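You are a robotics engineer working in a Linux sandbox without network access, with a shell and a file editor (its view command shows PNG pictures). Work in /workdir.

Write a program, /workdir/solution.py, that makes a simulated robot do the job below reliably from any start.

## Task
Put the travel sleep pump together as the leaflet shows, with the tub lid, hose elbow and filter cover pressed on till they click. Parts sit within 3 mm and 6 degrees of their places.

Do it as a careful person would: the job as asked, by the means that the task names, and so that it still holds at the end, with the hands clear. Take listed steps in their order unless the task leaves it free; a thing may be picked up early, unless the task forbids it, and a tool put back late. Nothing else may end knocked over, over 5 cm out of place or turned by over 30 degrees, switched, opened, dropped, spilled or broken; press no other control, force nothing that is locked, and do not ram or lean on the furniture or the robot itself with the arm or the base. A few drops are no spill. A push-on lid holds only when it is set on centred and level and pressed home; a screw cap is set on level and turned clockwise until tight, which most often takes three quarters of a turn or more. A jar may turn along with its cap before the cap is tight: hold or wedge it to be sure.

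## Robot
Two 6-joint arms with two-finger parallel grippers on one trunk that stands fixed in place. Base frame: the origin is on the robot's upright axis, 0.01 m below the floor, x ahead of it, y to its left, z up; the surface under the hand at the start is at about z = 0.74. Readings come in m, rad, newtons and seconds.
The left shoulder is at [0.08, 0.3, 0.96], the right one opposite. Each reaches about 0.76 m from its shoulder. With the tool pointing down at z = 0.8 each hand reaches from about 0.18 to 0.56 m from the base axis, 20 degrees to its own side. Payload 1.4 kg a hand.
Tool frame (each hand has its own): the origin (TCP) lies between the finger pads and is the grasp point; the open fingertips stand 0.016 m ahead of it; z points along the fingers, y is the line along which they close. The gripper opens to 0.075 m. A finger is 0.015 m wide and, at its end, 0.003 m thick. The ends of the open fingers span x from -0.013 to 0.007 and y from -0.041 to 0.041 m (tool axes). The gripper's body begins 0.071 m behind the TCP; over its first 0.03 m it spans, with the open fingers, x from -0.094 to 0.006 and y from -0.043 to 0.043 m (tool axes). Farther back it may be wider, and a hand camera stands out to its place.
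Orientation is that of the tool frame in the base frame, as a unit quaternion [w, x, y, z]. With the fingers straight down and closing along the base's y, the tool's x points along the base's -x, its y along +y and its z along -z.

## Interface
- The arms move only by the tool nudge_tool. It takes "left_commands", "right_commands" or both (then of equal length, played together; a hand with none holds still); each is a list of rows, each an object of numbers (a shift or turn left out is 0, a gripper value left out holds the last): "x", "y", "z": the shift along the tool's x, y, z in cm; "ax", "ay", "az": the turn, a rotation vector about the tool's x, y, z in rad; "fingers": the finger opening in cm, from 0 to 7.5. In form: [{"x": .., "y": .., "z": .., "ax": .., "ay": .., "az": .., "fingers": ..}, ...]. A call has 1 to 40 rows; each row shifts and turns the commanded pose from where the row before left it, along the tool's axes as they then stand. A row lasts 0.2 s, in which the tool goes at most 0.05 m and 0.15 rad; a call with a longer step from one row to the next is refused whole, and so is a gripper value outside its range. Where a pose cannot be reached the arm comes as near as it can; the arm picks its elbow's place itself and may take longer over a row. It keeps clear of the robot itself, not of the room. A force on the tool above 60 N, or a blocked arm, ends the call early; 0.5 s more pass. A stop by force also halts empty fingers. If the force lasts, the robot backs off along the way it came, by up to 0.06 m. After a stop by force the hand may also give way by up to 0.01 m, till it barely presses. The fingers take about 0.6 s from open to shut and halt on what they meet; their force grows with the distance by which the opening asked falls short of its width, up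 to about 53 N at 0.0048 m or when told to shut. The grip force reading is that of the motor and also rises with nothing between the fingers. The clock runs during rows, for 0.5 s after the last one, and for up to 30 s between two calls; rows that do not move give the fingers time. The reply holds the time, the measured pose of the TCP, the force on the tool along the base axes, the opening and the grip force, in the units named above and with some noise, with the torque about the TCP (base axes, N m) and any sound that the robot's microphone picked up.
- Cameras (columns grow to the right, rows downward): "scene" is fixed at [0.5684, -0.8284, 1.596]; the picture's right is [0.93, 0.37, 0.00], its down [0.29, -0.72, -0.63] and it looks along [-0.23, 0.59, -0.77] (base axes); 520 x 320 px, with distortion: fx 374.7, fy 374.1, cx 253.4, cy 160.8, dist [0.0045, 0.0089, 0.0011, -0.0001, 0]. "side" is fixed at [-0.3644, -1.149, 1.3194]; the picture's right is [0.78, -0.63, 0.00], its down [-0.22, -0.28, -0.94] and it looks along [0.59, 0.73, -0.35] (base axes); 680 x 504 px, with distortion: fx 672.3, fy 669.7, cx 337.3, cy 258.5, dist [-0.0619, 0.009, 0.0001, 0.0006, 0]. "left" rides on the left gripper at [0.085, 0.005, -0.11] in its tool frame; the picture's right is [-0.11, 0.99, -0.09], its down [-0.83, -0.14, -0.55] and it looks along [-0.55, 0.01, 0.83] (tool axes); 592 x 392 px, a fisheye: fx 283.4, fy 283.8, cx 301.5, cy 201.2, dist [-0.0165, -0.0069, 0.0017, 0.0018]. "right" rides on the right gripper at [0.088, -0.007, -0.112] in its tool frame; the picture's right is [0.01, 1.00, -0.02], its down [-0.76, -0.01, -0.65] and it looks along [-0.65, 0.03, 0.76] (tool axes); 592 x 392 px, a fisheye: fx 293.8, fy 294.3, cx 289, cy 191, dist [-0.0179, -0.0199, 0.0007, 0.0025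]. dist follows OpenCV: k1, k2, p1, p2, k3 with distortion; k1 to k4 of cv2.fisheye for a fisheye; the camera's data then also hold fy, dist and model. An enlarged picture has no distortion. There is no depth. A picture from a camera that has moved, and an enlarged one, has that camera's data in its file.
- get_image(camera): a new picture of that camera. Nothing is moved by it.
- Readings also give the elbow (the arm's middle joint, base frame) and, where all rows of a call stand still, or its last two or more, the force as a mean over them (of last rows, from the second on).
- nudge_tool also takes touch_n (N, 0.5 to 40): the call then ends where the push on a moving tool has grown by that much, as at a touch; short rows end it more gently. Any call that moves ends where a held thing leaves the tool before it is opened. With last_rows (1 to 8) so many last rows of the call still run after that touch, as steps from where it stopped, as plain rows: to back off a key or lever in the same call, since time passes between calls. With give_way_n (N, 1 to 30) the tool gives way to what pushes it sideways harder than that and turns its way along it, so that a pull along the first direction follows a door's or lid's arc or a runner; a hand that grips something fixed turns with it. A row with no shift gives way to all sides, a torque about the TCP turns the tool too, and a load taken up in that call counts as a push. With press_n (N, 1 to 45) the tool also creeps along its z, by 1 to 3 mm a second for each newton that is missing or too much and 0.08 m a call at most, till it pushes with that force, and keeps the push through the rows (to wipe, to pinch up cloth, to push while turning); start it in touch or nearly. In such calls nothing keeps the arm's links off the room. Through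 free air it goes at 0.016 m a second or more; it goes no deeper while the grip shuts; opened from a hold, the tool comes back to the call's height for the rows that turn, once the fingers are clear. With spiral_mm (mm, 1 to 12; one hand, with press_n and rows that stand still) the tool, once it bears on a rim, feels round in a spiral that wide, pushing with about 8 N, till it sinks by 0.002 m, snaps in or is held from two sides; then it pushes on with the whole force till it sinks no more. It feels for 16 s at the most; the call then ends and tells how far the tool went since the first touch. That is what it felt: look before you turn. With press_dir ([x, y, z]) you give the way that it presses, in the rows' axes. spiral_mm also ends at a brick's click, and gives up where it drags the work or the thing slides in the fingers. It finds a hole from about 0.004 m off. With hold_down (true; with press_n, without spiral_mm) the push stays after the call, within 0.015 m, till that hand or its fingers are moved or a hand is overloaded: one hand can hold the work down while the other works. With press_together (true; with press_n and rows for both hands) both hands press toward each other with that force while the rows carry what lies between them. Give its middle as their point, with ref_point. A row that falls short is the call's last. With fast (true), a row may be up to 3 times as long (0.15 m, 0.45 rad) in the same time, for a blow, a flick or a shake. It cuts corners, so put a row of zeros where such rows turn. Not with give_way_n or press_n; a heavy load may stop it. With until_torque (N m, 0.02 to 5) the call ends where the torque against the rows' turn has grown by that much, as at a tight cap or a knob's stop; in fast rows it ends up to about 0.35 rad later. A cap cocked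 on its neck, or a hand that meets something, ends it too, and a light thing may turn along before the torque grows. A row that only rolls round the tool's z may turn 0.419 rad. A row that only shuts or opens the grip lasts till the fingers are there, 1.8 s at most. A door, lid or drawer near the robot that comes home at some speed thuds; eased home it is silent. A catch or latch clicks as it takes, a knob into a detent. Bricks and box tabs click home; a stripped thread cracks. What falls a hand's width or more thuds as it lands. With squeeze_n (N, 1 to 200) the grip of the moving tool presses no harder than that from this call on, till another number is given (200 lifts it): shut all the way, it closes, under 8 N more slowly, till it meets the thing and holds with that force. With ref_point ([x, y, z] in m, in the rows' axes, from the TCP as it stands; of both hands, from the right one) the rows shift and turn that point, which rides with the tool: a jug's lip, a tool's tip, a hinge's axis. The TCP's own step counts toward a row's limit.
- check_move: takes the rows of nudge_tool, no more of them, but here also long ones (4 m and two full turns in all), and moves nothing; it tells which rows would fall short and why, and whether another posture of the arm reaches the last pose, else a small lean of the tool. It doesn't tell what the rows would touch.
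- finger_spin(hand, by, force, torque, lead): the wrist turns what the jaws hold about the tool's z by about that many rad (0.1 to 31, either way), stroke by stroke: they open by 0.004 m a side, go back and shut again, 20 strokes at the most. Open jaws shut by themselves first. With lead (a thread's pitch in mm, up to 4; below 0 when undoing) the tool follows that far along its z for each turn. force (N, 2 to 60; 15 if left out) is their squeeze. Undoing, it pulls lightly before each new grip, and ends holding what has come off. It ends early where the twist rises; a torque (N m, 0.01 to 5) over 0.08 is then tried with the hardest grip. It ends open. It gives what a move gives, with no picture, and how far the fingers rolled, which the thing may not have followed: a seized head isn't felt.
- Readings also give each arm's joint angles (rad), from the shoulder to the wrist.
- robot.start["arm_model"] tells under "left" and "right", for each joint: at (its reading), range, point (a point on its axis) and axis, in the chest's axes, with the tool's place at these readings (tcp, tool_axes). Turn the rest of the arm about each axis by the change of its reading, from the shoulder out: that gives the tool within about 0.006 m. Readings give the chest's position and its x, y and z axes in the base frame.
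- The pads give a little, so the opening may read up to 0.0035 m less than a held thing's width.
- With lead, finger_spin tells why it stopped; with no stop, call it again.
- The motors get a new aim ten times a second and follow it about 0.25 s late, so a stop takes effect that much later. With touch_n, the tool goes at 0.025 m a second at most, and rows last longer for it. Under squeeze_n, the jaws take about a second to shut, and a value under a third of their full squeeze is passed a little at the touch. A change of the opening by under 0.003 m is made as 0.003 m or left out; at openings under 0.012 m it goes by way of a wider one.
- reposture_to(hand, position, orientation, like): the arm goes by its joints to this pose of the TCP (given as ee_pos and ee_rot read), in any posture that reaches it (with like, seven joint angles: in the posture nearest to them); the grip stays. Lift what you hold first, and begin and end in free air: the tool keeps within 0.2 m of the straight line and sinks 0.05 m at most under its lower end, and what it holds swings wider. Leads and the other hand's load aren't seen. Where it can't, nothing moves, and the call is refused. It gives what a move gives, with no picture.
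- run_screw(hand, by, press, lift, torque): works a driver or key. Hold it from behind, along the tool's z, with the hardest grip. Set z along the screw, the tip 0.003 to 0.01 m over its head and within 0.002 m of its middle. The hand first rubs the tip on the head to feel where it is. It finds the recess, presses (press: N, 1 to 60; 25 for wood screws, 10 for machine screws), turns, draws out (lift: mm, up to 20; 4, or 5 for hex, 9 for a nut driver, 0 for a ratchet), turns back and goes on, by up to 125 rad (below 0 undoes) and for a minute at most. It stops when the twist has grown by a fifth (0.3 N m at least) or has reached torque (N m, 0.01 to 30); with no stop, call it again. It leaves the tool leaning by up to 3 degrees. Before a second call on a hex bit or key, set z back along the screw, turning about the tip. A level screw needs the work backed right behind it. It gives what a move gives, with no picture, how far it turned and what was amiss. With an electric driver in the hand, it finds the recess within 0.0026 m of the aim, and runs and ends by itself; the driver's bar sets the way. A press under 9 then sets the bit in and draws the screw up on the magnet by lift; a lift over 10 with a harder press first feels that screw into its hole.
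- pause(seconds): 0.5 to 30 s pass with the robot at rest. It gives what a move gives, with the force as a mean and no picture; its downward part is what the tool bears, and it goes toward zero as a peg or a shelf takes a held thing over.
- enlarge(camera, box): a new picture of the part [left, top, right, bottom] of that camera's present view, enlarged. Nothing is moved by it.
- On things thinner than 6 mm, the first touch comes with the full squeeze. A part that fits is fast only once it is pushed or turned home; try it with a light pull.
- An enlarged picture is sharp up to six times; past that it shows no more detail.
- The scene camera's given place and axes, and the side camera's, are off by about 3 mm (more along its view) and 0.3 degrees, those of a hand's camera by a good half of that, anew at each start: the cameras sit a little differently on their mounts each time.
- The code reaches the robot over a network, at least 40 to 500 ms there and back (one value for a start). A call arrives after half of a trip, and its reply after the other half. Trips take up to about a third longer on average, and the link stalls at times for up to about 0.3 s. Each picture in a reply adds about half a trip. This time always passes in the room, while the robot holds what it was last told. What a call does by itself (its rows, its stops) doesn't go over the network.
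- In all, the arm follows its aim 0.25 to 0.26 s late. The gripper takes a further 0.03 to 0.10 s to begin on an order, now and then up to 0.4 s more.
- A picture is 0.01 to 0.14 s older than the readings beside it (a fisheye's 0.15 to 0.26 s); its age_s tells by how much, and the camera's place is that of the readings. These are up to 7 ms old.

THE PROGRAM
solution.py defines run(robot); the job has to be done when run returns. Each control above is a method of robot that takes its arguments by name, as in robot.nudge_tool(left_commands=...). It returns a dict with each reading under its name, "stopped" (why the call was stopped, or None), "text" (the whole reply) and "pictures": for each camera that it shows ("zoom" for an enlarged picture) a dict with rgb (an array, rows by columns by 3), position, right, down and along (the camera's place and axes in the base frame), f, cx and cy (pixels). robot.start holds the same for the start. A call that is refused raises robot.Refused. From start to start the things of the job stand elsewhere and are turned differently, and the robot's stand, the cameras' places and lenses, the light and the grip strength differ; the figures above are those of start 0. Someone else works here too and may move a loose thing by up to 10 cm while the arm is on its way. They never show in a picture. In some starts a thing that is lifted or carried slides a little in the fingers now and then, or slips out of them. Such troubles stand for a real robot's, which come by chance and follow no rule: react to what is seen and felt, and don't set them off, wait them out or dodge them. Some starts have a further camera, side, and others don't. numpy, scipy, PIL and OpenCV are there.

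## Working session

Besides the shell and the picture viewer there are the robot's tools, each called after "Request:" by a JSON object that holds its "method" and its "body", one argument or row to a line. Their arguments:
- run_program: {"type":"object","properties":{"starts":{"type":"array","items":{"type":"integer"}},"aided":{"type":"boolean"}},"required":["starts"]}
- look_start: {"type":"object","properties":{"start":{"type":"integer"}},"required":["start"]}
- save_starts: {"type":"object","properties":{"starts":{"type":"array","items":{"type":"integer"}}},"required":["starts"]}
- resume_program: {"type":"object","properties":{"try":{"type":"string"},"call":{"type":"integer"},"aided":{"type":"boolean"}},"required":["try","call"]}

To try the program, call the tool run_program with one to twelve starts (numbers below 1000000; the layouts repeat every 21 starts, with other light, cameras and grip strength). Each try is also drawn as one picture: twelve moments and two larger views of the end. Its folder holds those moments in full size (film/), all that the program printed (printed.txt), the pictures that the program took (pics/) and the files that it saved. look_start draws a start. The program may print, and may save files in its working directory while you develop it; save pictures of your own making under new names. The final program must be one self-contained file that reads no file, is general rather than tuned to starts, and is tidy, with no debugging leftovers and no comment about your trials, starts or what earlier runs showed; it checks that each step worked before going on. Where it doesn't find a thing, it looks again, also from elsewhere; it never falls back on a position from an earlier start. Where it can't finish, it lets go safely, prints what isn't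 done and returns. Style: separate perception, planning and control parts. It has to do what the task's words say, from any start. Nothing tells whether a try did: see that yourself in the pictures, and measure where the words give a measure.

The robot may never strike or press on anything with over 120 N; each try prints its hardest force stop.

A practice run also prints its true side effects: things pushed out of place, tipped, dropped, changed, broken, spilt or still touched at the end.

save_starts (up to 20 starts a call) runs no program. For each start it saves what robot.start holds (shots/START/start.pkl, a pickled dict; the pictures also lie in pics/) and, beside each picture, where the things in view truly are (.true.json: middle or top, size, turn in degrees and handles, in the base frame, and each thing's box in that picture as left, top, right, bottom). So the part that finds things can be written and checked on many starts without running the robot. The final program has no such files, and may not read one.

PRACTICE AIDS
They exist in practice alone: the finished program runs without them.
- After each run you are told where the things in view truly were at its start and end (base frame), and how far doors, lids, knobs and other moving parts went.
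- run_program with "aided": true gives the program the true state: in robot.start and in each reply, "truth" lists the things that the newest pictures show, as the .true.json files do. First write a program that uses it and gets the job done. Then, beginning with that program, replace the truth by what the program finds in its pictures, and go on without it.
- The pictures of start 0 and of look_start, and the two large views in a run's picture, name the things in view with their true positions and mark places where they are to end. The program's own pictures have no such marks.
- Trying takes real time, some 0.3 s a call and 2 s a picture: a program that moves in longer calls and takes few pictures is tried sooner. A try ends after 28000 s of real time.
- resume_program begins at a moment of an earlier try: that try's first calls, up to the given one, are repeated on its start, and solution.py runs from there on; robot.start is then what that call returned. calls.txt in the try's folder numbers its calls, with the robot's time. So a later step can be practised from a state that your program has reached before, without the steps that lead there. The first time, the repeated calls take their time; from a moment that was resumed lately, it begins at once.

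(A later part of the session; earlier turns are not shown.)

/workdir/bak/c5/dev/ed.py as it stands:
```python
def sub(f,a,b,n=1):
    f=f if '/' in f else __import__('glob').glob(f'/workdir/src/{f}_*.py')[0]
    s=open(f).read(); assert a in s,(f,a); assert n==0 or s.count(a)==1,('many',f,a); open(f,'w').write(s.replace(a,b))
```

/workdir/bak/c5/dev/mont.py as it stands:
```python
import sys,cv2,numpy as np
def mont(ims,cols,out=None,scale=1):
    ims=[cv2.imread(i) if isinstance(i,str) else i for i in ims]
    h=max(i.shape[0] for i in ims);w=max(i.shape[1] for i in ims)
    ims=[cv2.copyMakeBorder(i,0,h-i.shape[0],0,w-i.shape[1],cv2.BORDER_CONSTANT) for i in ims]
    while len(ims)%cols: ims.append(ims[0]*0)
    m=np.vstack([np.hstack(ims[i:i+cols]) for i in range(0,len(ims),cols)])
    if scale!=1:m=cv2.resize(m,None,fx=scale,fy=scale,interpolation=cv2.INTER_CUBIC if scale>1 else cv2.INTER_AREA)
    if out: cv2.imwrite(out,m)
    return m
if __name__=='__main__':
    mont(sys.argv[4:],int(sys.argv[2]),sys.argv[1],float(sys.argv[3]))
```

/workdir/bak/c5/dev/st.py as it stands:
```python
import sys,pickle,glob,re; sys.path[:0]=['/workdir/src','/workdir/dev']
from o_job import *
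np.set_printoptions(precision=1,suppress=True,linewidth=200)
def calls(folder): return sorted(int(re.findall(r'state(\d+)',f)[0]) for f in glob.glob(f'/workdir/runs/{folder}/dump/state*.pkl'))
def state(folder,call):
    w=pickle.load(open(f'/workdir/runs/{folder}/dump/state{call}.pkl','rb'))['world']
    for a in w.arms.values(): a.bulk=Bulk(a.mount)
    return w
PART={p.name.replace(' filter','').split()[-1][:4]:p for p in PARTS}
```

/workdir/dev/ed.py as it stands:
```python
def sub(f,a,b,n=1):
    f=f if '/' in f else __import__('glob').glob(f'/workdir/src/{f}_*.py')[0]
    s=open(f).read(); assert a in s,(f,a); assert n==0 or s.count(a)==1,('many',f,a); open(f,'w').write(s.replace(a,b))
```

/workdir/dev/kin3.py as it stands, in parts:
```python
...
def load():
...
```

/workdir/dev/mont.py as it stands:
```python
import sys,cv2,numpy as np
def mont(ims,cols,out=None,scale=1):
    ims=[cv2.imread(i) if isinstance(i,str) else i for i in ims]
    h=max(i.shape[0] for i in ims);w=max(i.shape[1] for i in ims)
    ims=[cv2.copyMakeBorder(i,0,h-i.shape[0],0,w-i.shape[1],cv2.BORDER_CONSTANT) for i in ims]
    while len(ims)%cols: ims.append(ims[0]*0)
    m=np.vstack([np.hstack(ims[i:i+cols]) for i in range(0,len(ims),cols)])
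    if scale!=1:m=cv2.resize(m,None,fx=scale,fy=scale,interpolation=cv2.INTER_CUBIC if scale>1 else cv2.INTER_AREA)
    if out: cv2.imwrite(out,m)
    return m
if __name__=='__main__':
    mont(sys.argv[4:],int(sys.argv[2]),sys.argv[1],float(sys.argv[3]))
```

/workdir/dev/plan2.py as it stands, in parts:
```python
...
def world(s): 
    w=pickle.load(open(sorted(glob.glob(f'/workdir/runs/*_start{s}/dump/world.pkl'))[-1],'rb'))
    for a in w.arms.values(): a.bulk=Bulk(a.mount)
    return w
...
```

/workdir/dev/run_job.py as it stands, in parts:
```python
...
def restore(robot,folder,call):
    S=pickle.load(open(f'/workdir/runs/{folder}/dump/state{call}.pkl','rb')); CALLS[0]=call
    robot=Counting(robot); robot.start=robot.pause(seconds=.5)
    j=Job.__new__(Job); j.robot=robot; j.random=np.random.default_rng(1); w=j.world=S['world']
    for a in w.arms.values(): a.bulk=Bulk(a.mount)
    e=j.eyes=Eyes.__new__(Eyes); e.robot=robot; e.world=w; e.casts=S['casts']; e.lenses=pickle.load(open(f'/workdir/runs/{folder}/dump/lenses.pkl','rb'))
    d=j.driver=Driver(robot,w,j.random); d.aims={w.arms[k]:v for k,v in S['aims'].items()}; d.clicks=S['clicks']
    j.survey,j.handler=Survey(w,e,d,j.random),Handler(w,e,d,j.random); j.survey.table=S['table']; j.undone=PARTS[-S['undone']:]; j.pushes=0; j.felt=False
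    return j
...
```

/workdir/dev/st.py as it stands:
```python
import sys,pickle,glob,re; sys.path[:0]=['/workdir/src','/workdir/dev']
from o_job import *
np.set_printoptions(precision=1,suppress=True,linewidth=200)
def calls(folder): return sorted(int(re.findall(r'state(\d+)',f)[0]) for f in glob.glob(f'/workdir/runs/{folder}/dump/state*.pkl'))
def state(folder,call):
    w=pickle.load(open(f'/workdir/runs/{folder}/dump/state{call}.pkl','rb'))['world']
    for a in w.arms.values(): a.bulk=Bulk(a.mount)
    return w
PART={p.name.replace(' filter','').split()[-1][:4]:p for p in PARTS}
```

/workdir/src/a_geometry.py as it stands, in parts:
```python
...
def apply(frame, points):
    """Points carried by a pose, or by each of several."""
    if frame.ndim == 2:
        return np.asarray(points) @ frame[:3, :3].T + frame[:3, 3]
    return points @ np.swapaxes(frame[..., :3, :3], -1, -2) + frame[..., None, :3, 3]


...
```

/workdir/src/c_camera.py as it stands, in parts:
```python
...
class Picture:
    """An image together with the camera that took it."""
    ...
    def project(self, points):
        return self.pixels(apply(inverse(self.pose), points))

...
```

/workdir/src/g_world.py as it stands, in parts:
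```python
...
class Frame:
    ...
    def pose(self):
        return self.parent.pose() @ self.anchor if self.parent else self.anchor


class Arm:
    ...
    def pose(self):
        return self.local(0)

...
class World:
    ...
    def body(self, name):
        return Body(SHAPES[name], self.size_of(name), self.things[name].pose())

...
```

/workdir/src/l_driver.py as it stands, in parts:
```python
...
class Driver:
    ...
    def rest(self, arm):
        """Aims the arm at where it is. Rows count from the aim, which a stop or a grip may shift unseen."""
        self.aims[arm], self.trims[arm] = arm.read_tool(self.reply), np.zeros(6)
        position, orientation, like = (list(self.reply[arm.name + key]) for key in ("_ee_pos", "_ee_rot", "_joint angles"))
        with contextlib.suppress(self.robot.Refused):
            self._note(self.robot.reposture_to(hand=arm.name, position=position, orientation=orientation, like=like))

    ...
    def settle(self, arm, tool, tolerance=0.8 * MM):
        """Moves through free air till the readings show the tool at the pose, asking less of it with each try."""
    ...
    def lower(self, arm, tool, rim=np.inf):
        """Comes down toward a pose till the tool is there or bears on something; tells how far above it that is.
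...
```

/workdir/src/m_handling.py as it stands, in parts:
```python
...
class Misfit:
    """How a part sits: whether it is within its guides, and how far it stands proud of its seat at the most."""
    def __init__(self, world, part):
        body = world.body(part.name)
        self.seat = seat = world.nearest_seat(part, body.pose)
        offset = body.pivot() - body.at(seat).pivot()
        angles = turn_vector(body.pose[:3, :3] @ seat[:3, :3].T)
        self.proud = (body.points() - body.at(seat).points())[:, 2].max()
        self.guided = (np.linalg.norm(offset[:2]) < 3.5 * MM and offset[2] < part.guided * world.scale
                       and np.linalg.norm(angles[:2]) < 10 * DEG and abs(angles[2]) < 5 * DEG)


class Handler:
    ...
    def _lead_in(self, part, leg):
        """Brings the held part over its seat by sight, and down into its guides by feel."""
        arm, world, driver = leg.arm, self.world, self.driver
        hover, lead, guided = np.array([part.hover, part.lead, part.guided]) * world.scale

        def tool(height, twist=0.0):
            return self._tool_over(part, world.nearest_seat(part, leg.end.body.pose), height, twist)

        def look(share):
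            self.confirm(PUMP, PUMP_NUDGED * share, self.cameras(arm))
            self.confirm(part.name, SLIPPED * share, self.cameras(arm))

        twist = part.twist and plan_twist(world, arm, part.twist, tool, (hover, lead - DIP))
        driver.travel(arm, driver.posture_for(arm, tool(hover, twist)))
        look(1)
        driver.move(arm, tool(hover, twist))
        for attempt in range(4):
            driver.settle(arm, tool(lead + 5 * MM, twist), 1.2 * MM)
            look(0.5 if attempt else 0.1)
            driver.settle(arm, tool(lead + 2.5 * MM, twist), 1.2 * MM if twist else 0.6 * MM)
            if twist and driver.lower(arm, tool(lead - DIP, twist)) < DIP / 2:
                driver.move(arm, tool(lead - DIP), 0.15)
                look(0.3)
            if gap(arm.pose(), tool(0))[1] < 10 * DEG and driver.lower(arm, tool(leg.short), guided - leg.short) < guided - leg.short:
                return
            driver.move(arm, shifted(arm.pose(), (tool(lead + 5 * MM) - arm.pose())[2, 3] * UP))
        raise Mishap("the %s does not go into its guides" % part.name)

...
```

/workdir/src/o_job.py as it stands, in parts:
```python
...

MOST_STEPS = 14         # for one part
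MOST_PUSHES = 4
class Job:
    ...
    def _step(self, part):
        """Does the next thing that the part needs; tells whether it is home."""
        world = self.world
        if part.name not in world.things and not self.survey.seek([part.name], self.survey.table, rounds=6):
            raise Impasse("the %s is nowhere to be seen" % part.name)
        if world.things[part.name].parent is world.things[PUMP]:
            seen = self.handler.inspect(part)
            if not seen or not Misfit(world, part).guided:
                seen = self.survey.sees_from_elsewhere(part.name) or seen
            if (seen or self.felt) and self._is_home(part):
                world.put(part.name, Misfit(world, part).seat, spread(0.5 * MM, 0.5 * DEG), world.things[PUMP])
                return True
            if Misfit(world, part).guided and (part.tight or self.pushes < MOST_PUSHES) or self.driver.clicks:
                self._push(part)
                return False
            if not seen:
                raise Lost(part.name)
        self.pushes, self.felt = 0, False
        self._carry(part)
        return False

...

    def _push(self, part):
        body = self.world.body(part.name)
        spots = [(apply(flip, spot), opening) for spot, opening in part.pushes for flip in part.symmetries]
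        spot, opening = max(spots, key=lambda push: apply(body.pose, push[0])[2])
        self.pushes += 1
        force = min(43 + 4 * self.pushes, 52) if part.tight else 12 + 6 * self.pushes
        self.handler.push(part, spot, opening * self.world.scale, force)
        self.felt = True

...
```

View /workdir/view/m.png

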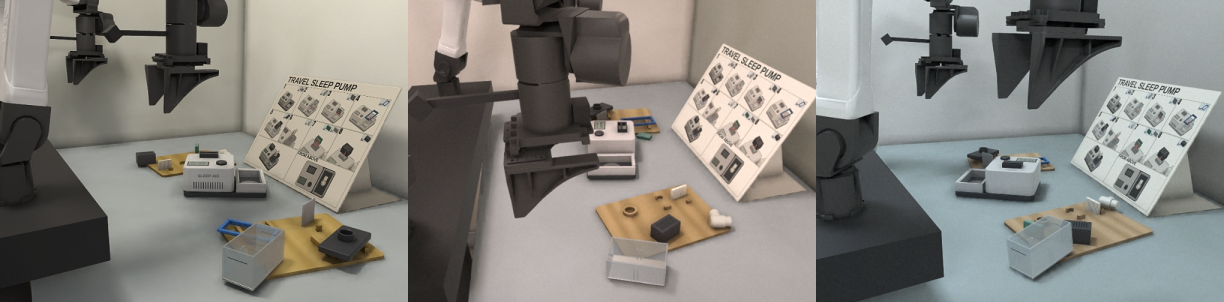

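```bash
cd /workdir && python - <<'EOF'
import sys; sys.path.insert(0,'dev')
from ed import sub
sub('e','key=lambda rest: -rest[2] * (1 + 0.1 * rest[0][2, 2]))','key=lambda rest: (rest[0][2, 2] < 0.999, -rest[2]))')
EOF
cd dev; python -c "
from st import *
for p in PARTS: print(p.name,p.topples,[(*r[0][2].round(1).tolist(),round(float(r[2]),2)) for r in p.rests])"
```

```text
water tub False [(0.0, 0.0, 1.0, 0.97), (1.0, 0.0, 0.0, 1.03), (-0.0, 0.0, -1.0, 0.97), (0.0, 1.0, 0.0, 0.52)]
baffle True [(0.0, 0.0, 1.0, 0.04), (0.0, 1.0, 0.0, 13.72)]
tub seal False [(0.0, 0.0, 1.0, 5.06), (-0.0, 0.0, -1.0, 6.52)]
tub lid False [(0.0, 0.0, 1.0, 1.44), (-0.0, 0.0, -1.0, 0.99), (0.7, 0.0, -0.7, 0.04)]
hose elbow True [(0.0, 0.0, 1.0, 0.23), (1.0, -0.1, 0.0, 0.39), (-1.0, -0.1, 0.0, 0.39), (-0.0, 0.0, -1.0, 0.23), (0.1, 1.0, 0.0, 0.07), (-0.0, -1.0, 0.0, 0.07), (0.1, -0.6, 0.8, 0.05)]
pleated filter True [(0.0, 0.0, 1.0, 0.15), (0.0, 1.0, 0.0, 4.73), (1.0, 0.0, 0.0, 0.14)]
coarse filter True [(0.0, 0.0, 1.0, 0.3), (0.0, 1.0, 0.0, 2.55), (1.0, 0.0, 0.0, 0.25)]
filter cover False [(0.0, 0.0, 1.0, 1.02), (-0.0, 0.0, -1.0, 1.02), (0.0, 1.0, 0.0, 0.91), (1.0, 0.0, 0.0, 0.56)]
```

Request:
{"method": "run_program", "body": {
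  "starts": [87,101,65,67,68,69,71,74]
}}

```text
start 87: the program ran to its end; ended at 948 s after 588 calls; force stops 0; side effects: none; picture: runs/041_start87/film.png
truly, at the start (base frame, m): travel sleep pump middle [0.429, -0.042, 0.768], turned 176.0 degrees; water tub middle [0.408, 0.198, 0.759], turned 93.0 degrees; baffle middle [0.595, 0.247, 0.754], turned -8.0 degrees; tub seal middle [0.509, 0.292, 0.741], turned 68.0 degrees; pleated filter middle [0.502, -0.341, 0.744], turned -13.0 degrees; coarse filter middle [0.604, -0.253, 0.744], turned 94.0 degrees; tub lid middle [0.587, 0.155, 0.756], turned 70.0 degrees; hose elbow middle [0.651, -0.368, 0.741], turned -30.0 degrees; filter cover middle [0.49, -0.237, 0.746], turned -101.0 degrees; parts board middle [0.546, 0.229, 0.731], turned -108.0 degrees; parts board middle [0.593, -0.279, 0.729], turned -87.0 degrees
truly, at the end (base frame, m): travel sleep pump middle [0.464, 0.023, 0.768], turned 179.0 degrees; water tub middle [0.398, 0.024, 0.767], turned -1.0 degrees; baffle middle [0.398, 0.024, 0.766], turned -1.0 degrees; tub seal middle [0.398, 0.024, 0.798], turned -1.0 degrees; pleated filter middle [0.51, -0.003, 0.819], turned -1.0 degrees; coarse filter middle [0.509, -0.016, 0.819], turned 179.0 degrees; tub lid middle [0.398, 0.024, 0.814], turned -1.0 degrees; hose elbow middle [0.398, 0.013, 0.838], turned 179.0 degrees; filter cover middle [0.509, -0.01, 0.821], turned 179.0 degrees; parts board middle [0.546, 0.229, 0.731], turned -108.0 degrees; parts board middle [0.593, -0.279, 0.729], turned -87.0 degrees
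The pump is put together.
push seal 0.0; elbox2
cpu 113 mem 388 calls 588

start 101: the program ran to its end; ended at 820 s after 645 calls; force stops 0; side effects: none; picture: runs/041_start101/film.png
truly, at the start (base frame, m): travel sleep pump middle [0.498, -0.087, 0.78], turned 61.0 degrees; water tub middle [0.39, -0.409, 0.772], turned 130.0 degrees; baffle middle [0.591, -0.341, 0.768], turned -22.0 degrees; tub seal middle [0.458, -0.342, 0.756], turned 45.0 degrees; pleated filter middle [0.528, 0.153, 0.758], turned 62.0 degrees; coarse filter middle [0.71, 0.027, 0.751], turned 84.0 degrees; tub lid middle [0.553, -0.451, 0.769], turned -143.0 degrees; hose elbow middle [0.701, 0.273, 0.749], turned 123.0 degrees; filter cover middle [0.544, 0.218, 0.76], turned -123.0 degrees; parts board middle [0.512, -0.382, 0.747], turned -97.0 degrees
truly, at the end (base frame, m): travel sleep pump middle [0.498, -0.087, 0.78], turned 61.0 degrees; water tub middle [0.528, -0.033, 0.78], turned -119.0 degrees; baffle middle [0.528, -0.033, 0.779], turned 61.0 degrees; tub seal middle [0.528, -0.034, 0.808], turned 61.0 degrees; pleated filter middle [0.459, -0.112, 0.827], turned 61.0 degrees; coarse filter middle [0.448, -0.106, 0.827], turned 61.0 degrees; tub lid middle [0.528, -0.033, 0.822], turned -119.0 degrees; hose elbow middle [0.52, -0.029, 0.845], turned 61.0 degrees; filter cover middle [0.452, -0.109, 0.829], turned -119.0 degrees; parts board middle [0.512, -0.382, 0.747], turned -97.0 degrees
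The pump is put together.
push seal 0.0; elbox3; elbox2
cpu 122 mem 369 calls 645

start 65: the program ran to its end; ended at 862 s after 602 calls; force stops 0; side effects: none; picture: runs/041_start65/film.png
truly, at the start (base frame, m): travel sleep pump middle [0.431, 0.038, 0.781], turned 163.0 degrees; water tub middle [0.418, -0.364, 0.773], turned 92.0 degrees; baffle middle [0.601, -0.248, 0.768], turned -30.0 degrees; tub seal middle [0.48, -0.215, 0.755], turned -81.0 degrees; pleated filter middle [0.449, 0.235, 0.758], turned -123.0 degrees; coarse filter middle [0.615, 0.285, 0.758], turned 160.0 degrees; tub lid middle [0.588, -0.316, 0.77], turned -74.0 degrees; hose elbow middle [0.458, 0.359, 0.756], turned 88.0 degrees; filter cover middle [0.586, 0.362, 0.76], turned 110.0 degrees; parts board middle [0.537, 0.294, 0.744], turned -85.0 degrees; parts board middle [0.547, -0.281, 0.746], turned -92.0 degrees
truly, at the end (base frame, m): travel sleep pump middle [0.431, 0.038, 0.781], turned 163.0 degrees; water tub middle [0.369, 0.057, 0.78], turned 163.0 degrees; baffle middle [0.369, 0.057, 0.78], turned -17.0 degrees; tub seal middle [0.369, 0.057, 0.81], turned -17.0 degrees; pleated filter middle [0.466, 0.002, 0.83], turned 162.0 degrees; coarse filter middle [0.462, -0.011, 0.83], turned -17.0 degrees; tub lid middle [0.369, 0.057, 0.826], turned -17.0 degrees; hose elbow middle [0.366, 0.047, 0.849], turned 162.0 degrees; filter cover middle [0.464, -0.006, 0.832], turned -17.0 degrees; parts board middle [0.537, 0.294, 0.744], turned -85.0 degrees; parts board middle [0.547, -0.281, 0.746], turned -92.0 degrees
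The pump is put together.
push seal 0.6; elbox2; push coar -0.0
cpu 134 mem 382 calls 602

start 67: the program ran to its end; ended at 981 s after 703 calls; force stops 0; side effects: none; picture: runs/041_start67/film.png
truly, at the start (base frame, m): travel sleep pump middle [0.444, -0.019, 0.776], turned 126.0 degrees; water tub middle [0.424, 0.182, 0.767], turned 166.0 degrees; baffle middle [0.573, 0.328, 0.763], turned -27.0 degrees; tub seal middle [0.444, 0.315, 0.751], turned 92.0 degrees; pleated filter middle [0.436, -0.325, 0.753], turned 19.0 degrees; coarse filter middle [0.653, 0.319, 0.746], turned -97.0 degrees; tub lid middle [0.587, 0.259, 0.765], turned 101.0 degrees; hose elbow middle [0.575, -0.261, 0.751], turned 75.0 degrees; filter cover middle [0.482, -0.226, 0.755], turned 131.0 degrees; parts board middle [0.531, -0.291, 0.74], turned -91.0 degrees; parts board middle [0.524, 0.272, 0.742], turned -86.0 degrees
truly, at the end (base frame, m): travel sleep pump middle [0.444, -0.019, 0.776], turned 126.0 degrees; water tub middle [0.407, 0.032, 0.775], turned -54.0 degrees; baffle middle [0.407, 0.032, 0.775], turned -54.0 degrees; tub seal middle [0.407, 0.032, 0.804], turned 126.0 degrees; pleated filter middle [0.451, -0.066, 0.823], turned 126.0 degrees; coarse filter middle [0.441, -0.074, 0.823], turned 126.0 degrees; tub lid middle [0.407, 0.032, 0.819], turned 126.0 degrees; hose elbow middle [0.399, 0.026, 0.841], turned 124.0 degrees; filter cover middle [0.445, -0.071, 0.825], turned 126.0 degrees; parts board middle [0.531, -0.291, 0.74], turned -91.0 degrees; parts board middle [0.524, 0.272, 0.742], turned -86.0 degrees
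The pump is put together.
push baff 0.0; push seal -0.0; elbox2; push elbo 0.0; coarx2; push coar -0.0
cpu 187 mem 390 calls 703

start 68: the program ran to its end; ended at 864 s after 559 calls; force stops 0; side effects: none; picture: runs/041_start68/film.png
truly, at the start (base frame, m): travel sleep pump middle [0.447, 0.105, 0.775], turned 88.0 degrees; water tub middle [0.703, 0.343, 0.766], turned -176.0 degrees; baffle middle [0.534, 0.311, 0.762], turned 144.0 degrees; tub seal middle [0.643, 0.241, 0.749], turned 78.0 degrees; pleated filter middle [0.543, -0.194, 0.751], turned -33.0 degrees; coarse filter middle [0.418, -0.332, 0.751], turned -164.0 degrees; tub lid middle [0.571, 0.381, 0.763], turned 69.0 degrees; hose elbow middle [0.541, -0.325, 0.749], turned -59.0 degrees; filter cover middle [0.421, -0.278, 0.753], turned -75.0 degrees; parts board middle [0.466, -0.242, 0.737], turned 83.0 degrees; parts board middle [0.611, 0.315, 0.739], turned 69.0 degrees
truly, at the end (base frame, m): travel sleep pump middle [0.447, 0.105, 0.775], turned 88.0 degrees; water tub middle [0.45, 0.169, 0.774], turned 88.0 degrees; baffle middle [0.45, 0.17, 0.773], turned 88.0 degrees; tub seal middle [0.45, 0.17, 0.804], turned 89.0 degrees; pleated filter middle [0.422, 0.061, 0.824], turned 88.0 degrees; coarse filter middle [0.409, 0.062, 0.825], turned -92.0 degrees; tub lid middle [0.45, 0.169, 0.82], turned 88.0 degrees; hose elbow middle [0.44, 0.169, 0.845], turned 88.0 degrees; filter cover middle [0.414, 0.062, 0.828], turned 88.0 degrees; parts board middle [0.466, -0.242, 0.737], turned 83.0 degrees; parts board middle [0.611, 0.315, 0.739], turned 69.0 degrees
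The pump is put together.
push lid -0.0; elbox2
cpu 111 mem 382 calls 559

start 69: the program ran to its end; ended at 720 s after 562 calls; force stops 0; side effects: none; picture: runs/041_start69/film.png
truly, at the start (base frame, m): travel sleep pump middle [0.467, 0.075, 0.768], turned -156.0 degrees; water tub middle [0.526, -0.279, 0.76], turned -95.0 degrees; baffle middle [0.646, -0.154, 0.756], turned -58.0 degrees; tub seal middle [0.554, -0.193, 0.743], turned 91.0 degrees; pleated filter middle [0.418, 0.317, 0.746], turned 135.0 degrees; coarse filter middle [0.379, 0.326, 0.746], turned -71.0 degrees; tub lid middle [0.678, -0.247, 0.756], turned -4.0 degrees; hose elbow middle [0.43, 0.466, 0.743], turned 107.0 degrees; filter cover middle [0.599, 0.307, 0.748], turned 88.0 degrees; parts board middle [0.502, 0.358, 0.732], turned -101.0 degrees
truly, at the end (base frame, m): travel sleep pump middle [0.467, 0.075, 0.768], turned -156.0 degrees; water tub middle [0.409, 0.05, 0.768], turned 24.0 degrees; baffle middle [0.409, 0.05, 0.767], turned 25.0 degrees; tub seal middle [0.409, 0.049, 0.797], turned -156.0 degrees; pleated filter middle [0.515, 0.072, 0.816], turned -156.0 degrees; coarse filter middle [0.52, 0.06, 0.816], turned -156.0 degrees; tub lid middle [0.409, 0.05, 0.812], turned 24.0 degrees; hose elbow middle [0.413, 0.041, 0.834], turned -156.0 degrees; filter cover middle [0.518, 0.065, 0.818], turned 24.0 degrees; parts board middle [0.502, 0.358, 0.732], turned -101.0 degrees
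The pump is put together.
push seal 0.0
cpu 92 mem 379 calls 562

start 71: the program ran to its end; ended at 809 s after 579 calls; force stops 0; side effects: none; picture: runs/041_start71/film.png
truly, at the start (base frame, m): travel sleep pump middle [0.517, -0.053, 0.787], turned 3.0 degrees; water tub middle [0.447, 0.154, 0.778], turned -78.0 degrees; baffle middle [0.55, 0.313, 0.774], turned 113.0 degrees; tub seal middle [0.439, 0.304, 0.761], turned -78.0 degrees; pleated filter middle [0.492, -0.324, 0.763], turned 131.0 degrees; coarse filter middle [0.652, -0.295, 0.763], turned 147.0 degrees; tub lid middle [0.583, 0.236, 0.775], turned 102.0 degrees; hose elbow middle [0.592, 0.165, 0.756], turned -57.0 degrees; filter cover middle [0.665, -0.211, 0.765], turned -59.0 degrees; parts board middle [0.511, 0.27, 0.751], turned -78.0 degrees
truly, at the end (base frame, m): travel sleep pump middle [0.517, -0.053, 0.787], turned 3.0 degrees; water tub middle [0.584, -0.05, 0.786], turned 3.0 degrees; baffle middle [0.584, -0.05, 0.786], turned -177.0 degrees; tub seal middle [0.584, -0.051, 0.817], turned -178.0 degrees; pleated filter middle [0.47, -0.03, 0.838], turned -177.0 degrees; coarse filter middle [0.469, -0.017, 0.838], turned -178.0 degrees; tub lid middle [0.584, -0.05, 0.833], turned 2.0 degrees; hose elbow middle [0.584, -0.04, 0.858], turned 3.0 degrees; filter cover middle [0.47, -0.022, 0.84], turned 2.0 degrees; parts board middle [0.511, 0.27, 0.751], turned -78.0 degrees; parts board middle [0.592, -0.293, 0.749], turned -93.0 degrees
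The pump is put together.
push seal 1.0; elbox2; push coar 0.0
cpu 97 mem 374 calls 579

start 74: the program ran to its end; ended at 962 s after 726 calls; force stops 0; side effects: none; picture: runs/041_start74/film.png
truly, at the start (base frame, m): travel sleep pump middle [0.57, 0.076, 0.768], turned -47.0 degrees; water tub middle [0.444, -0.292, 0.76], turned -99.0 degrees; baffle middle [0.509, -0.103, 0.755], turned 97.0 degrees; tub seal middle [0.405, -0.186, 0.743], turned 147.0 degrees; pleated filter middle [0.423, 0.218, 0.746], turned -58.0 degrees; coarse filter middle [0.471, 0.438, 0.738], turned -17.0 degrees; tub lid middle [0.556, -0.199, 0.757], turned -39.0 degrees; hose elbow middle [0.42, 0.307, 0.744], turned 44.0 degrees; filter cover middle [0.624, 0.323, 0.744], turned 66.0 degrees; parts board middle [0.483, 0.291, 0.733], turned -79.0 degrees; parts board middle [0.474, -0.184, 0.735], turned -59.0 degrees
truly, at the end (base frame, m): travel sleep pump middle [0.569, 0.076, 0.768], turned -47.0 degrees; water tub middle [0.611, 0.032, 0.767], turned -47.0 degrees; baffle middle [0.61, 0.032, 0.766], turned 133.0 degrees; tub seal middle [0.611, 0.032, 0.795], turned 133.0 degrees; pleated filter middle [0.557, 0.122, 0.814], turned -47.0 degrees; coarse filter middle [0.566, 0.13, 0.814], turned -47.0 degrees; tub lid middle [0.611, 0.032, 0.81], turned -47.0 degrees; hose elbow middle [0.618, 0.038, 0.832], turned -47.0 degrees; filter cover middle [0.562, 0.127, 0.816], turned 133.0 degrees; parts board middle [0.483, 0.291, 0.733], turned -79.0 degrees; parts board middle [0.474, -0.184, 0.735], turned -59.0 degrees
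The pump is put together.
push seal 0.2; push seal 0.0; push seal 0.6; push seal 0.0; push seal 0.0; elbox2
cpu 109 mem 370 calls 726
```

```bash
cd /workdir; mkdir -p bak/c8a; cp src/*.* bak/c8a/; awk '/step tub seal/{f=1} /HOME tub seal/{f=0} f' runs/041_start74/trace.txt | grep -E "misfit|tub seal|push seal" | cut -c1-120 | tail -32
```

```text
  fit108 left tub seal sup 0.56 shown 0.74 [-0.0 3.6 3.9|1.6 -0.2 1.2] r-0.01 c0.66 REJECT
  fit109 right tub seal sup 0.66 shown 0.91 [-1.8 1.5 5.2|-0.2 0.5 1.5] r0.06 c0.80 
  fit110 scene tub seal sup 0.70 shown 0.37 [0.9 2.2 0.4|-0.4 -0.7 0.4] r0.09 c0.75 
## misfit [2.0 -0.5 4.8|0.3 0.1 1.6] p5.2
  fit112 left tub seal sup 0.93 shown 0.83 [5.6 -2.6 -1.0|0.2 -0.1 0.1] r0.20 c1.00 
  fit114 left tub seal sup 0.91 shown 0.74 [0.7 -0.2 -0.6|-0.0 -0.1 -0.1] r0.16 c0.96 
## misfit [-3.5 -2.5 4.1|0.1 0.1 1.7] p4.2
  fit115 right tub seal sup 0.83 shown 0.90 [1.4 -1.9 -0.1|0.4 0.1 -0.2] r0.25 c1.00 
  fit116 scene tub seal sup 0.95 shown 0.58 [-0.4 0.2 -0.1|-0.4 -0.2 0.1] r0.36 c1.00 
  fit117 right tub seal sup 0.84 shown 0.84 [-0.3 -0.1 -1.6|-0.0 0.2 -0.0] r0.19 c1.00 
  fit118 scene tub seal sup 0.91 shown 0.74 [0.1 0.2 -0.1|-0.2 -0.3 0.1] r0.31 c1.00 
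  fit119 right tub seal sup 0.75 shown 0.68 [0.0 0.0 -0.0|-0.1 -0.4 -0.1] r0.04 c0.97 
  fit120 scene tub seal sup 0.94 shown 0.64 [1.0 -1.2 -0.9|-0.3 -0.2 -0.1] r0.30 c0.98 
  fit124 right tub seal sup 0.76 shown 0.68 [0.0 0.0 0.0|0.2 0.1 0.1] r0.05 c0.98 
  fit125 left tub seal sup 0.89 shown 0.50 [0.6 -0.4 -0.3|-0.4 -0.0 0.1] r0.14 c0.99 
  fit126 scene tub seal sup 0.93 shown 0.63 [0.3 0.1 0.2|-0.1 -0.2 -0.1] r0.30 c0.98 
  fit130 right tub seal sup 0.75 shown 0.68 [-0.3 -0.0 -0.1|0.2 0.1 0.1] r0.05 c0.99 
  fit131 left tub seal sup 0.92 shown 0.50 [0.1 -0.4 -0.2|-0.2 0.2 0.0] r0.16 c0.97 
  fit132 scene tub seal sup 0.93 shown 0.63 [0.1 -0.0 0.1|-0.0 -0.1 -0.1] r0.31 c0.98 
== step tub seal call 390 cpu 71
  fit136 left tub seal sup 0.91 shown 0.59 [-0.2 -0.1 3.0|-0.4 0.3 -0.2] r0.12 c0.97 
  fit137 right tub seal sup 0.83 shown 0.90 [0.1 0.6 0.1|0.6 0.1 0.2] r0.25 c1.00 
  fit138 scene tub seal sup 0.95 shown 0.57 [0.3 -0.1 -0.1|-0.2 -0.1 -0.1] r0.37 c1.00 
## misfit [0.0 0.6 2.3|0.1 -0.2 -0.0] p2.5
## misfit [0.1 0.5 2.3|0.1 -0.2 -0.0] p2.5
## misfit [0.0 0.0 0.0|0.0 0.0 -0.0] p0.0
## push seal 0.0
== step tub seal call 419 cpu 72
  fit143 left tub seal sup 0.91 shown 0.72 [1.1 0.0 -0.3|-0.0 -0.4 -0.1] r0.27 c0.99 
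  fit144 right tub seal sup 0.88 shown 0.91 [0.1 -0.0 -0.2|-0.0 0.4 -0.1] r0.34 c1.00 
  fit145 scene tub seal sup 0.95 shown 0.46 [0.3 0.3 0.0|-0.1 0.1 0.0] r0.33 c0.99 
## misfit [-0.3 -0.7 -0.0|-0.1 0.2 -0.2] p0.1
```

```bash
cd /workdir && awk '/step tub seal/{f=1} /HOME tub seal/{f=0} f' runs/041_start74/trace.txt | grep -E "misfit|tub seal|push seal|let_go" | cut -c1-120 | head -48; python dev/mont.py view/m.png 4 0.6 runs/041_start74/ov/{108,109,110,112}.jpg
```

```text
== step tub seal call 179 cpu 59
  fit59 right tub seal sup 0.93 shown 0.91 [-1.3 -0.4 -0.0|-0.1 0.2 0.2] r0.35 c0.90 
  fit60 scene tub seal sup 0.95 shown 0.56 [0.5 -1.5 0.5|-0.2 0.0 -0.1] r0.42 c0.97 
  fit61 right tub seal sup 0.86 shown 0.90 [0.0 0.0 -0.0|0.1 -0.1 0.0] r0.27 c0.90 
  fit62 scene tub seal sup 0.93 shown 0.71 [0.2 -0.4 0.7|-0.1 -0.2 -0.0] r0.34 c0.99 
  fit63 right tub seal sup 0.84 shown 0.82 [0.0 0.1 0.2|-0.0 -0.1 -0.0] r0.15 c1.00 
  fit64 scene tub seal sup 0.95 shown 0.57 [-0.6 -0.3 -0.4|0.0 0.0 0.0] r0.36 c0.99 
  fit68 right tub seal sup 0.78 shown 0.82 [0.2 0.1 -0.1|0.1 0.1 -0.1] r0.14 c1.00 
  fit69 left tub seal sup 0.83 shown 0.50 [-0.1 0.0 -0.1|-0.1 -0.2 0.2] r0.14 c0.96 
  fit70 scene tub seal sup 0.93 shown 0.65 [0.1 0.2 0.1|-0.1 -0.0 0.0] r0.32 c0.99 
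  fit74 right tub seal sup 0.79 shown 0.82 [0.0 -0.1 -0.0|0.1 0.2 -0.1] r0.14 c0.99 
  fit75 left tub seal sup 0.85 shown 0.48 [0.1 -0.3 -0.3|0.1 -0.3 0.3] r0.14 c0.96 
  fit76 scene tub seal sup 0.92 shown 0.64 [0.1 -0.0 0.2|-0.0 -0.0 -0.0] r0.31 c0.99 
t284 r rest<let_go z87.7 e(1 -0 1) F(-5 -4 -0) o5.6 seat[-2.0 -0.0 3.4|-0.3 0.3 -0.4]
t286 r set_fingers<let_go z88.0 e(1 -0 1) F(-0 -0 0) o12.7 
t288 r rise<let_go z130.0 e(1 1 -3) F(-1 -1 -2) o12.7 
== step tub seal call 220 cpu 62
  fit80 left tub seal sup 0.83 shown 0.51 [0.6 -0.5 1.9|-3.1 -3.1 0.1] r0.16 c0.95 
  fit81 right tub seal sup 0.90 shown 0.91 [-0.2 0.3 0.3|-0.0 0.4 -0.4] r0.36 c1.00 
  fit82 scene tub seal sup 0.94 shown 0.62 [0.1 0.2 0.1|-0.2 0.0 -0.1] r0.29 c0.99 
## misfit [-2.0 0.2 1.8|-0.0 4.4 -0.5] p3.9
## misfit [0.0 0.0 0.2|0.0 -0.0 -0.0] p0.2
## push seal 0.2
== step tub seal call 249 cpu 63
  fit87 left tub seal sup 0.91 shown 0.77 [1.2 -1.8 1.8|-3.1 -3.3 0.6] r0.20 c0.99 
  fit88 right tub seal sup 0.89 shown 0.91 [0.7 -1.2 -0.4|-0.2 0.2 -0.4] r0.34 c1.00 
  fit89 scene tub seal sup 0.94 shown 0.48 [0.3 0.0 -0.1|-0.2 0.0 -0.1] r0.31 c0.98 
## misfit [-2.5 0.3 1.9|-0.0 4.4 0.3] p3.9
## misfit [-2.5 0.2 1.9|-0.0 4.4 0.3] p4.0
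## misfit [0.0 0.0 0.0|-0.0 0.0 -0.0] p0.0
## push seal 0.0
== step tub seal call 279 cpu 64
  fit94 left tub seal sup 0.89 shown 0.68 [2.8 -1.8 2.2|-3.2 -3.2 1.3] r0.17 c0.99 
  fit95 right tub seal sup 0.87 shown 0.91 [1.0 -1.4 -0.7|-0.2 0.2 -0.3] r0.31 c1.00 
  fit96 scene tub seal sup 0.94 shown 0.45 [0.6 0.1 -0.2|-0.2 -0.1 -0.1] r0.32 c0.97 
## misfit [-3.3 -0.7 2.1|-0.0 4.4 0.9] p4.1
## misfit [0.0 0.0 0.6|0.0 0.0 0.0] p0.6
## push seal 0.6
== step tub seal call 308 cpu 65
  fit101 left tub seal sup 0.92 shown 0.65 [2.5 -1.1 2.2|-3.2 -3.1 2.3] r0.21 c1.00 
  fit102 right tub seal sup 0.87 shown 0.91 [0.9 -1.3 -0.9|-0.1 0.2 0.0] r0.31 c1.00 
  fit103 scene tub seal sup 0.94 shown 0.46 [0.4 -0.1 -0.3|-0.2 -0.1 -0.0] r0.31 c0.97 
## misfit [-3.0 -0.7 2.1|0.0 4.4 2.0] p4.2
## misfit [-3.0 -0.7 2.1|0.0 4.3 2.0] p4.1
## misfit [0.0 -0.0 0.0|0.0 -0.0 0.0] p0.0
## push seal 0.0
== step tub seal call 341 cpu 65
  fit108 left tub seal sup 0.56 shown 0.74 [-0.0 3.6 3.9|1.6 -0.2 1.2] r-0.01 c0.66 REJECT
```

View /workdir/view/m.png

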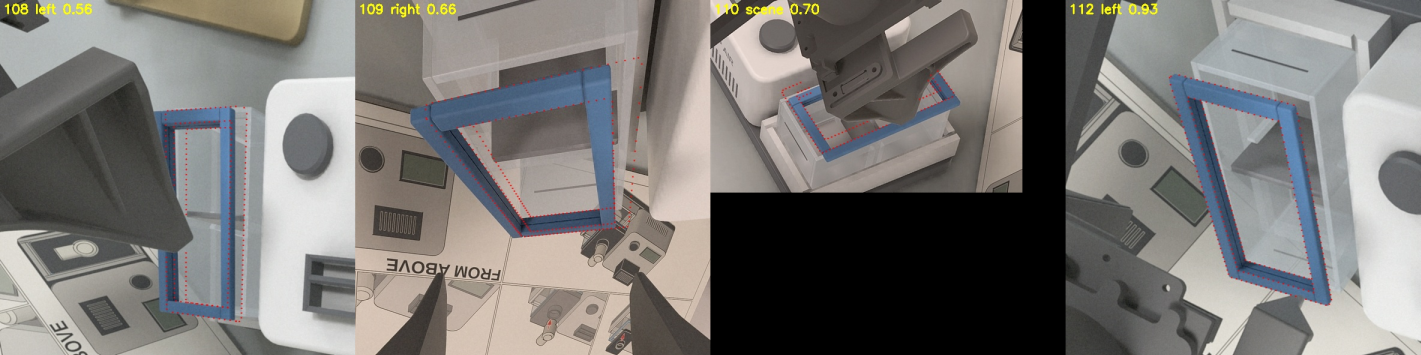

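```bash
cd /workdir && python - <<'EOF'
import sys; sys.path.insert(0,'dev')
from ed import sub
sub('m','''        self.guided = (np.linalg.norm(offset[:2]) < 3.5 * MM and''','''        self.aside = np.linalg.norm(offset[:2])
        self.guided = (self.aside < 3.5 * MM and''')
sub('o','''            if Misfit(world, part).guided and (part.tight or self.pushes < MOST_PUSHES) or self.driver.clicks:
''','''            if self._wants_push(part):
''')
sub('o','''    def _push(self, part):''','''    def _wants_push(self, part):
        """A loose part that pushing does not help is set on anew; a tight one is never pulled out again."""
        misfit = Misfit(self.world, part)
        most = MOST_PUSHES if misfit.aside < 1.5 * MM else 1
        return self.driver.clicks or misfit.guided and (part.tight or self.pushes < most)

    def _push(self, part):''')
sub('o','MOST_STEPS = 14 ','MOST_STEPS = 20 ')
sub('m','''            if gap(arm.pose(), tool(0))[1] < 10 * DEG and driver.lower(arm, tool(leg.short), guided - leg.short) < guided - leg.short:
                return
''','''            if gap(arm.pose(), tool(0))[1] < 10 * DEG and driver.lower(arm, tool(leg.short), rim) < rim:
                if lead - leg.short < 2 * MM:       # too little of it is in its guides for them to centre it
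                    driver.settle(arm, tool(leg.short))
                return
''')
sub('m','''        hover, lead, guided = np.array([part.hover, part.lead, part.guided]) * world.scale
''','''        hover, lead, rim = part.hover * world.scale, part.lead * world.scale, part.guided * world.scale - leg.short
''')
EOF
grep -A12 "def leaflet_shape" src/e_things.py; ls runs/041_start74/pics | head -40 | tr '\n' ' '
```

```text
def leaflet_shape():
    """A sheet that leans back on a stand from its lower edge, toward x."""
    lean = turns(1, 30 * DEG)
    shape = Shape().solid((1, 210), chamfered(0, 303), axes=lean)
    return shape.block((50, 210), (0, 303), 49 * lean[:, 0], lean).finish()


class Grip:
    """Two opposite patches that the pads can take. They lie across y of `axes` and reach `half` along its x and z."""

    def __init__(self, at, axes, width, half, penalty=0.0):
        self.at, self.axes, self.penalty = np.array(at) * MM, axes, penalty
        self.width, self.half = width * MM, np.array(half) * MM
000_left.json 000_left.png 000_right.json 000_right.png 000_scene.json 000_scene.png 000_side.json 000_side.png 001_zoom.json 001_zoom.png 002_zoom.json 002_zoom.png 003_zoom.json 003_zoom.png 004_zoom.json 004_zoom.png 005_zoom.json 005_zoom.png 008_zoom.json 008_zoom.png 010_zoom.json 010_zoom.png 013_zoom.json 013_zoom.png 017_zoom.json 017_zoom.png 020_zoom.json 020_zoom.png 023_zoom.json 023_zoom.png 026_zoom.json 026_zoom.png 027_zoom.json 027_zoom.png 028_zoom.json 028_zoom.png 029_zoom.json 029_zoom.png 030_zoom.json 030_zoom.png 
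```

```bash
cd /workdir/dev && cat > leaf21.py <<'EOF'
from st import *
import json,os
out={}
for d in sorted(glob.glob('../runs/0[34]*_start*')+glob.glob('../runs/028*')):
    s=int(d.split('start')[1]); f=d.split('/')[-1]
    if not os.path.exists(d+'/dump/lenses.pkl') or not calls(f) or f[:3] in('034','035','036','037','038'): continue
    w=state(f,calls(f)[0])
    if LEAFLET not in w.things: continue
    L=w.body(LEAFLET).pose; v,u=np.mgrid[.303:0:.303j*1000,.21:-.21:420j]; P=apply(L,np.stack([v*.5,u,v*.866],-1).reshape(-1,3)); C=P.reshape(303,420,3)[[0,0,-1,-1],[0,-1,-1,0]]
    for j in sorted(glob.glob(d+'/pics/0[0-5]*_zoom.json')):
        J=json.load(open(j)); J['rgb']=cv2.imread(j[:-4]+'png')[...,::-1].copy(); p=Picture(J)
        if p.pose[0,3]>-.1 and p.pose[2,3]<1.4: continue
        c=p.project(C)
        if (c<-15).any() or (c>p.size+15).any(): continue
        a=cv2.contourArea(np.float32(c))
        if a>out.get(s%21,(0,))[0]:
            im=cv2.remap(J['rgb'][...,::-1].copy(),np.float32(p.project(P)).reshape(303,420,2),None,cv2.INTER_CUBIC); cv2.putText(im,f'{s%21}',(5,295),0,.7,(0,0,255),2); out[s%21]=(a,im)
print({k:int(v[0]**.5) for k,v in sorted(out.items())})
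I=[out[k][1] if k in out else np.zeros((303,420,3),np.uint8) for k in range(24)]
cv2.imwrite('../view/m.png',np.vstack([np.hstack(I[i:i+4]) for i in range(0,24,4)]))
EOF
OPENBLAS_NUM_THREADS=1 python leaf21.py
```

```text
{0: 241, 1: 118, 2: 265, 3: 132, 4: 124, 5: 302, 6: 122, 7: 136, 8: 108, 9: 111, 10: 118, 11: 147, 12: 295, 13: 103, 14: 284, 15: 108, 16: 118, 17: 130, 18: 148, 19: 127, 20: 130}
```

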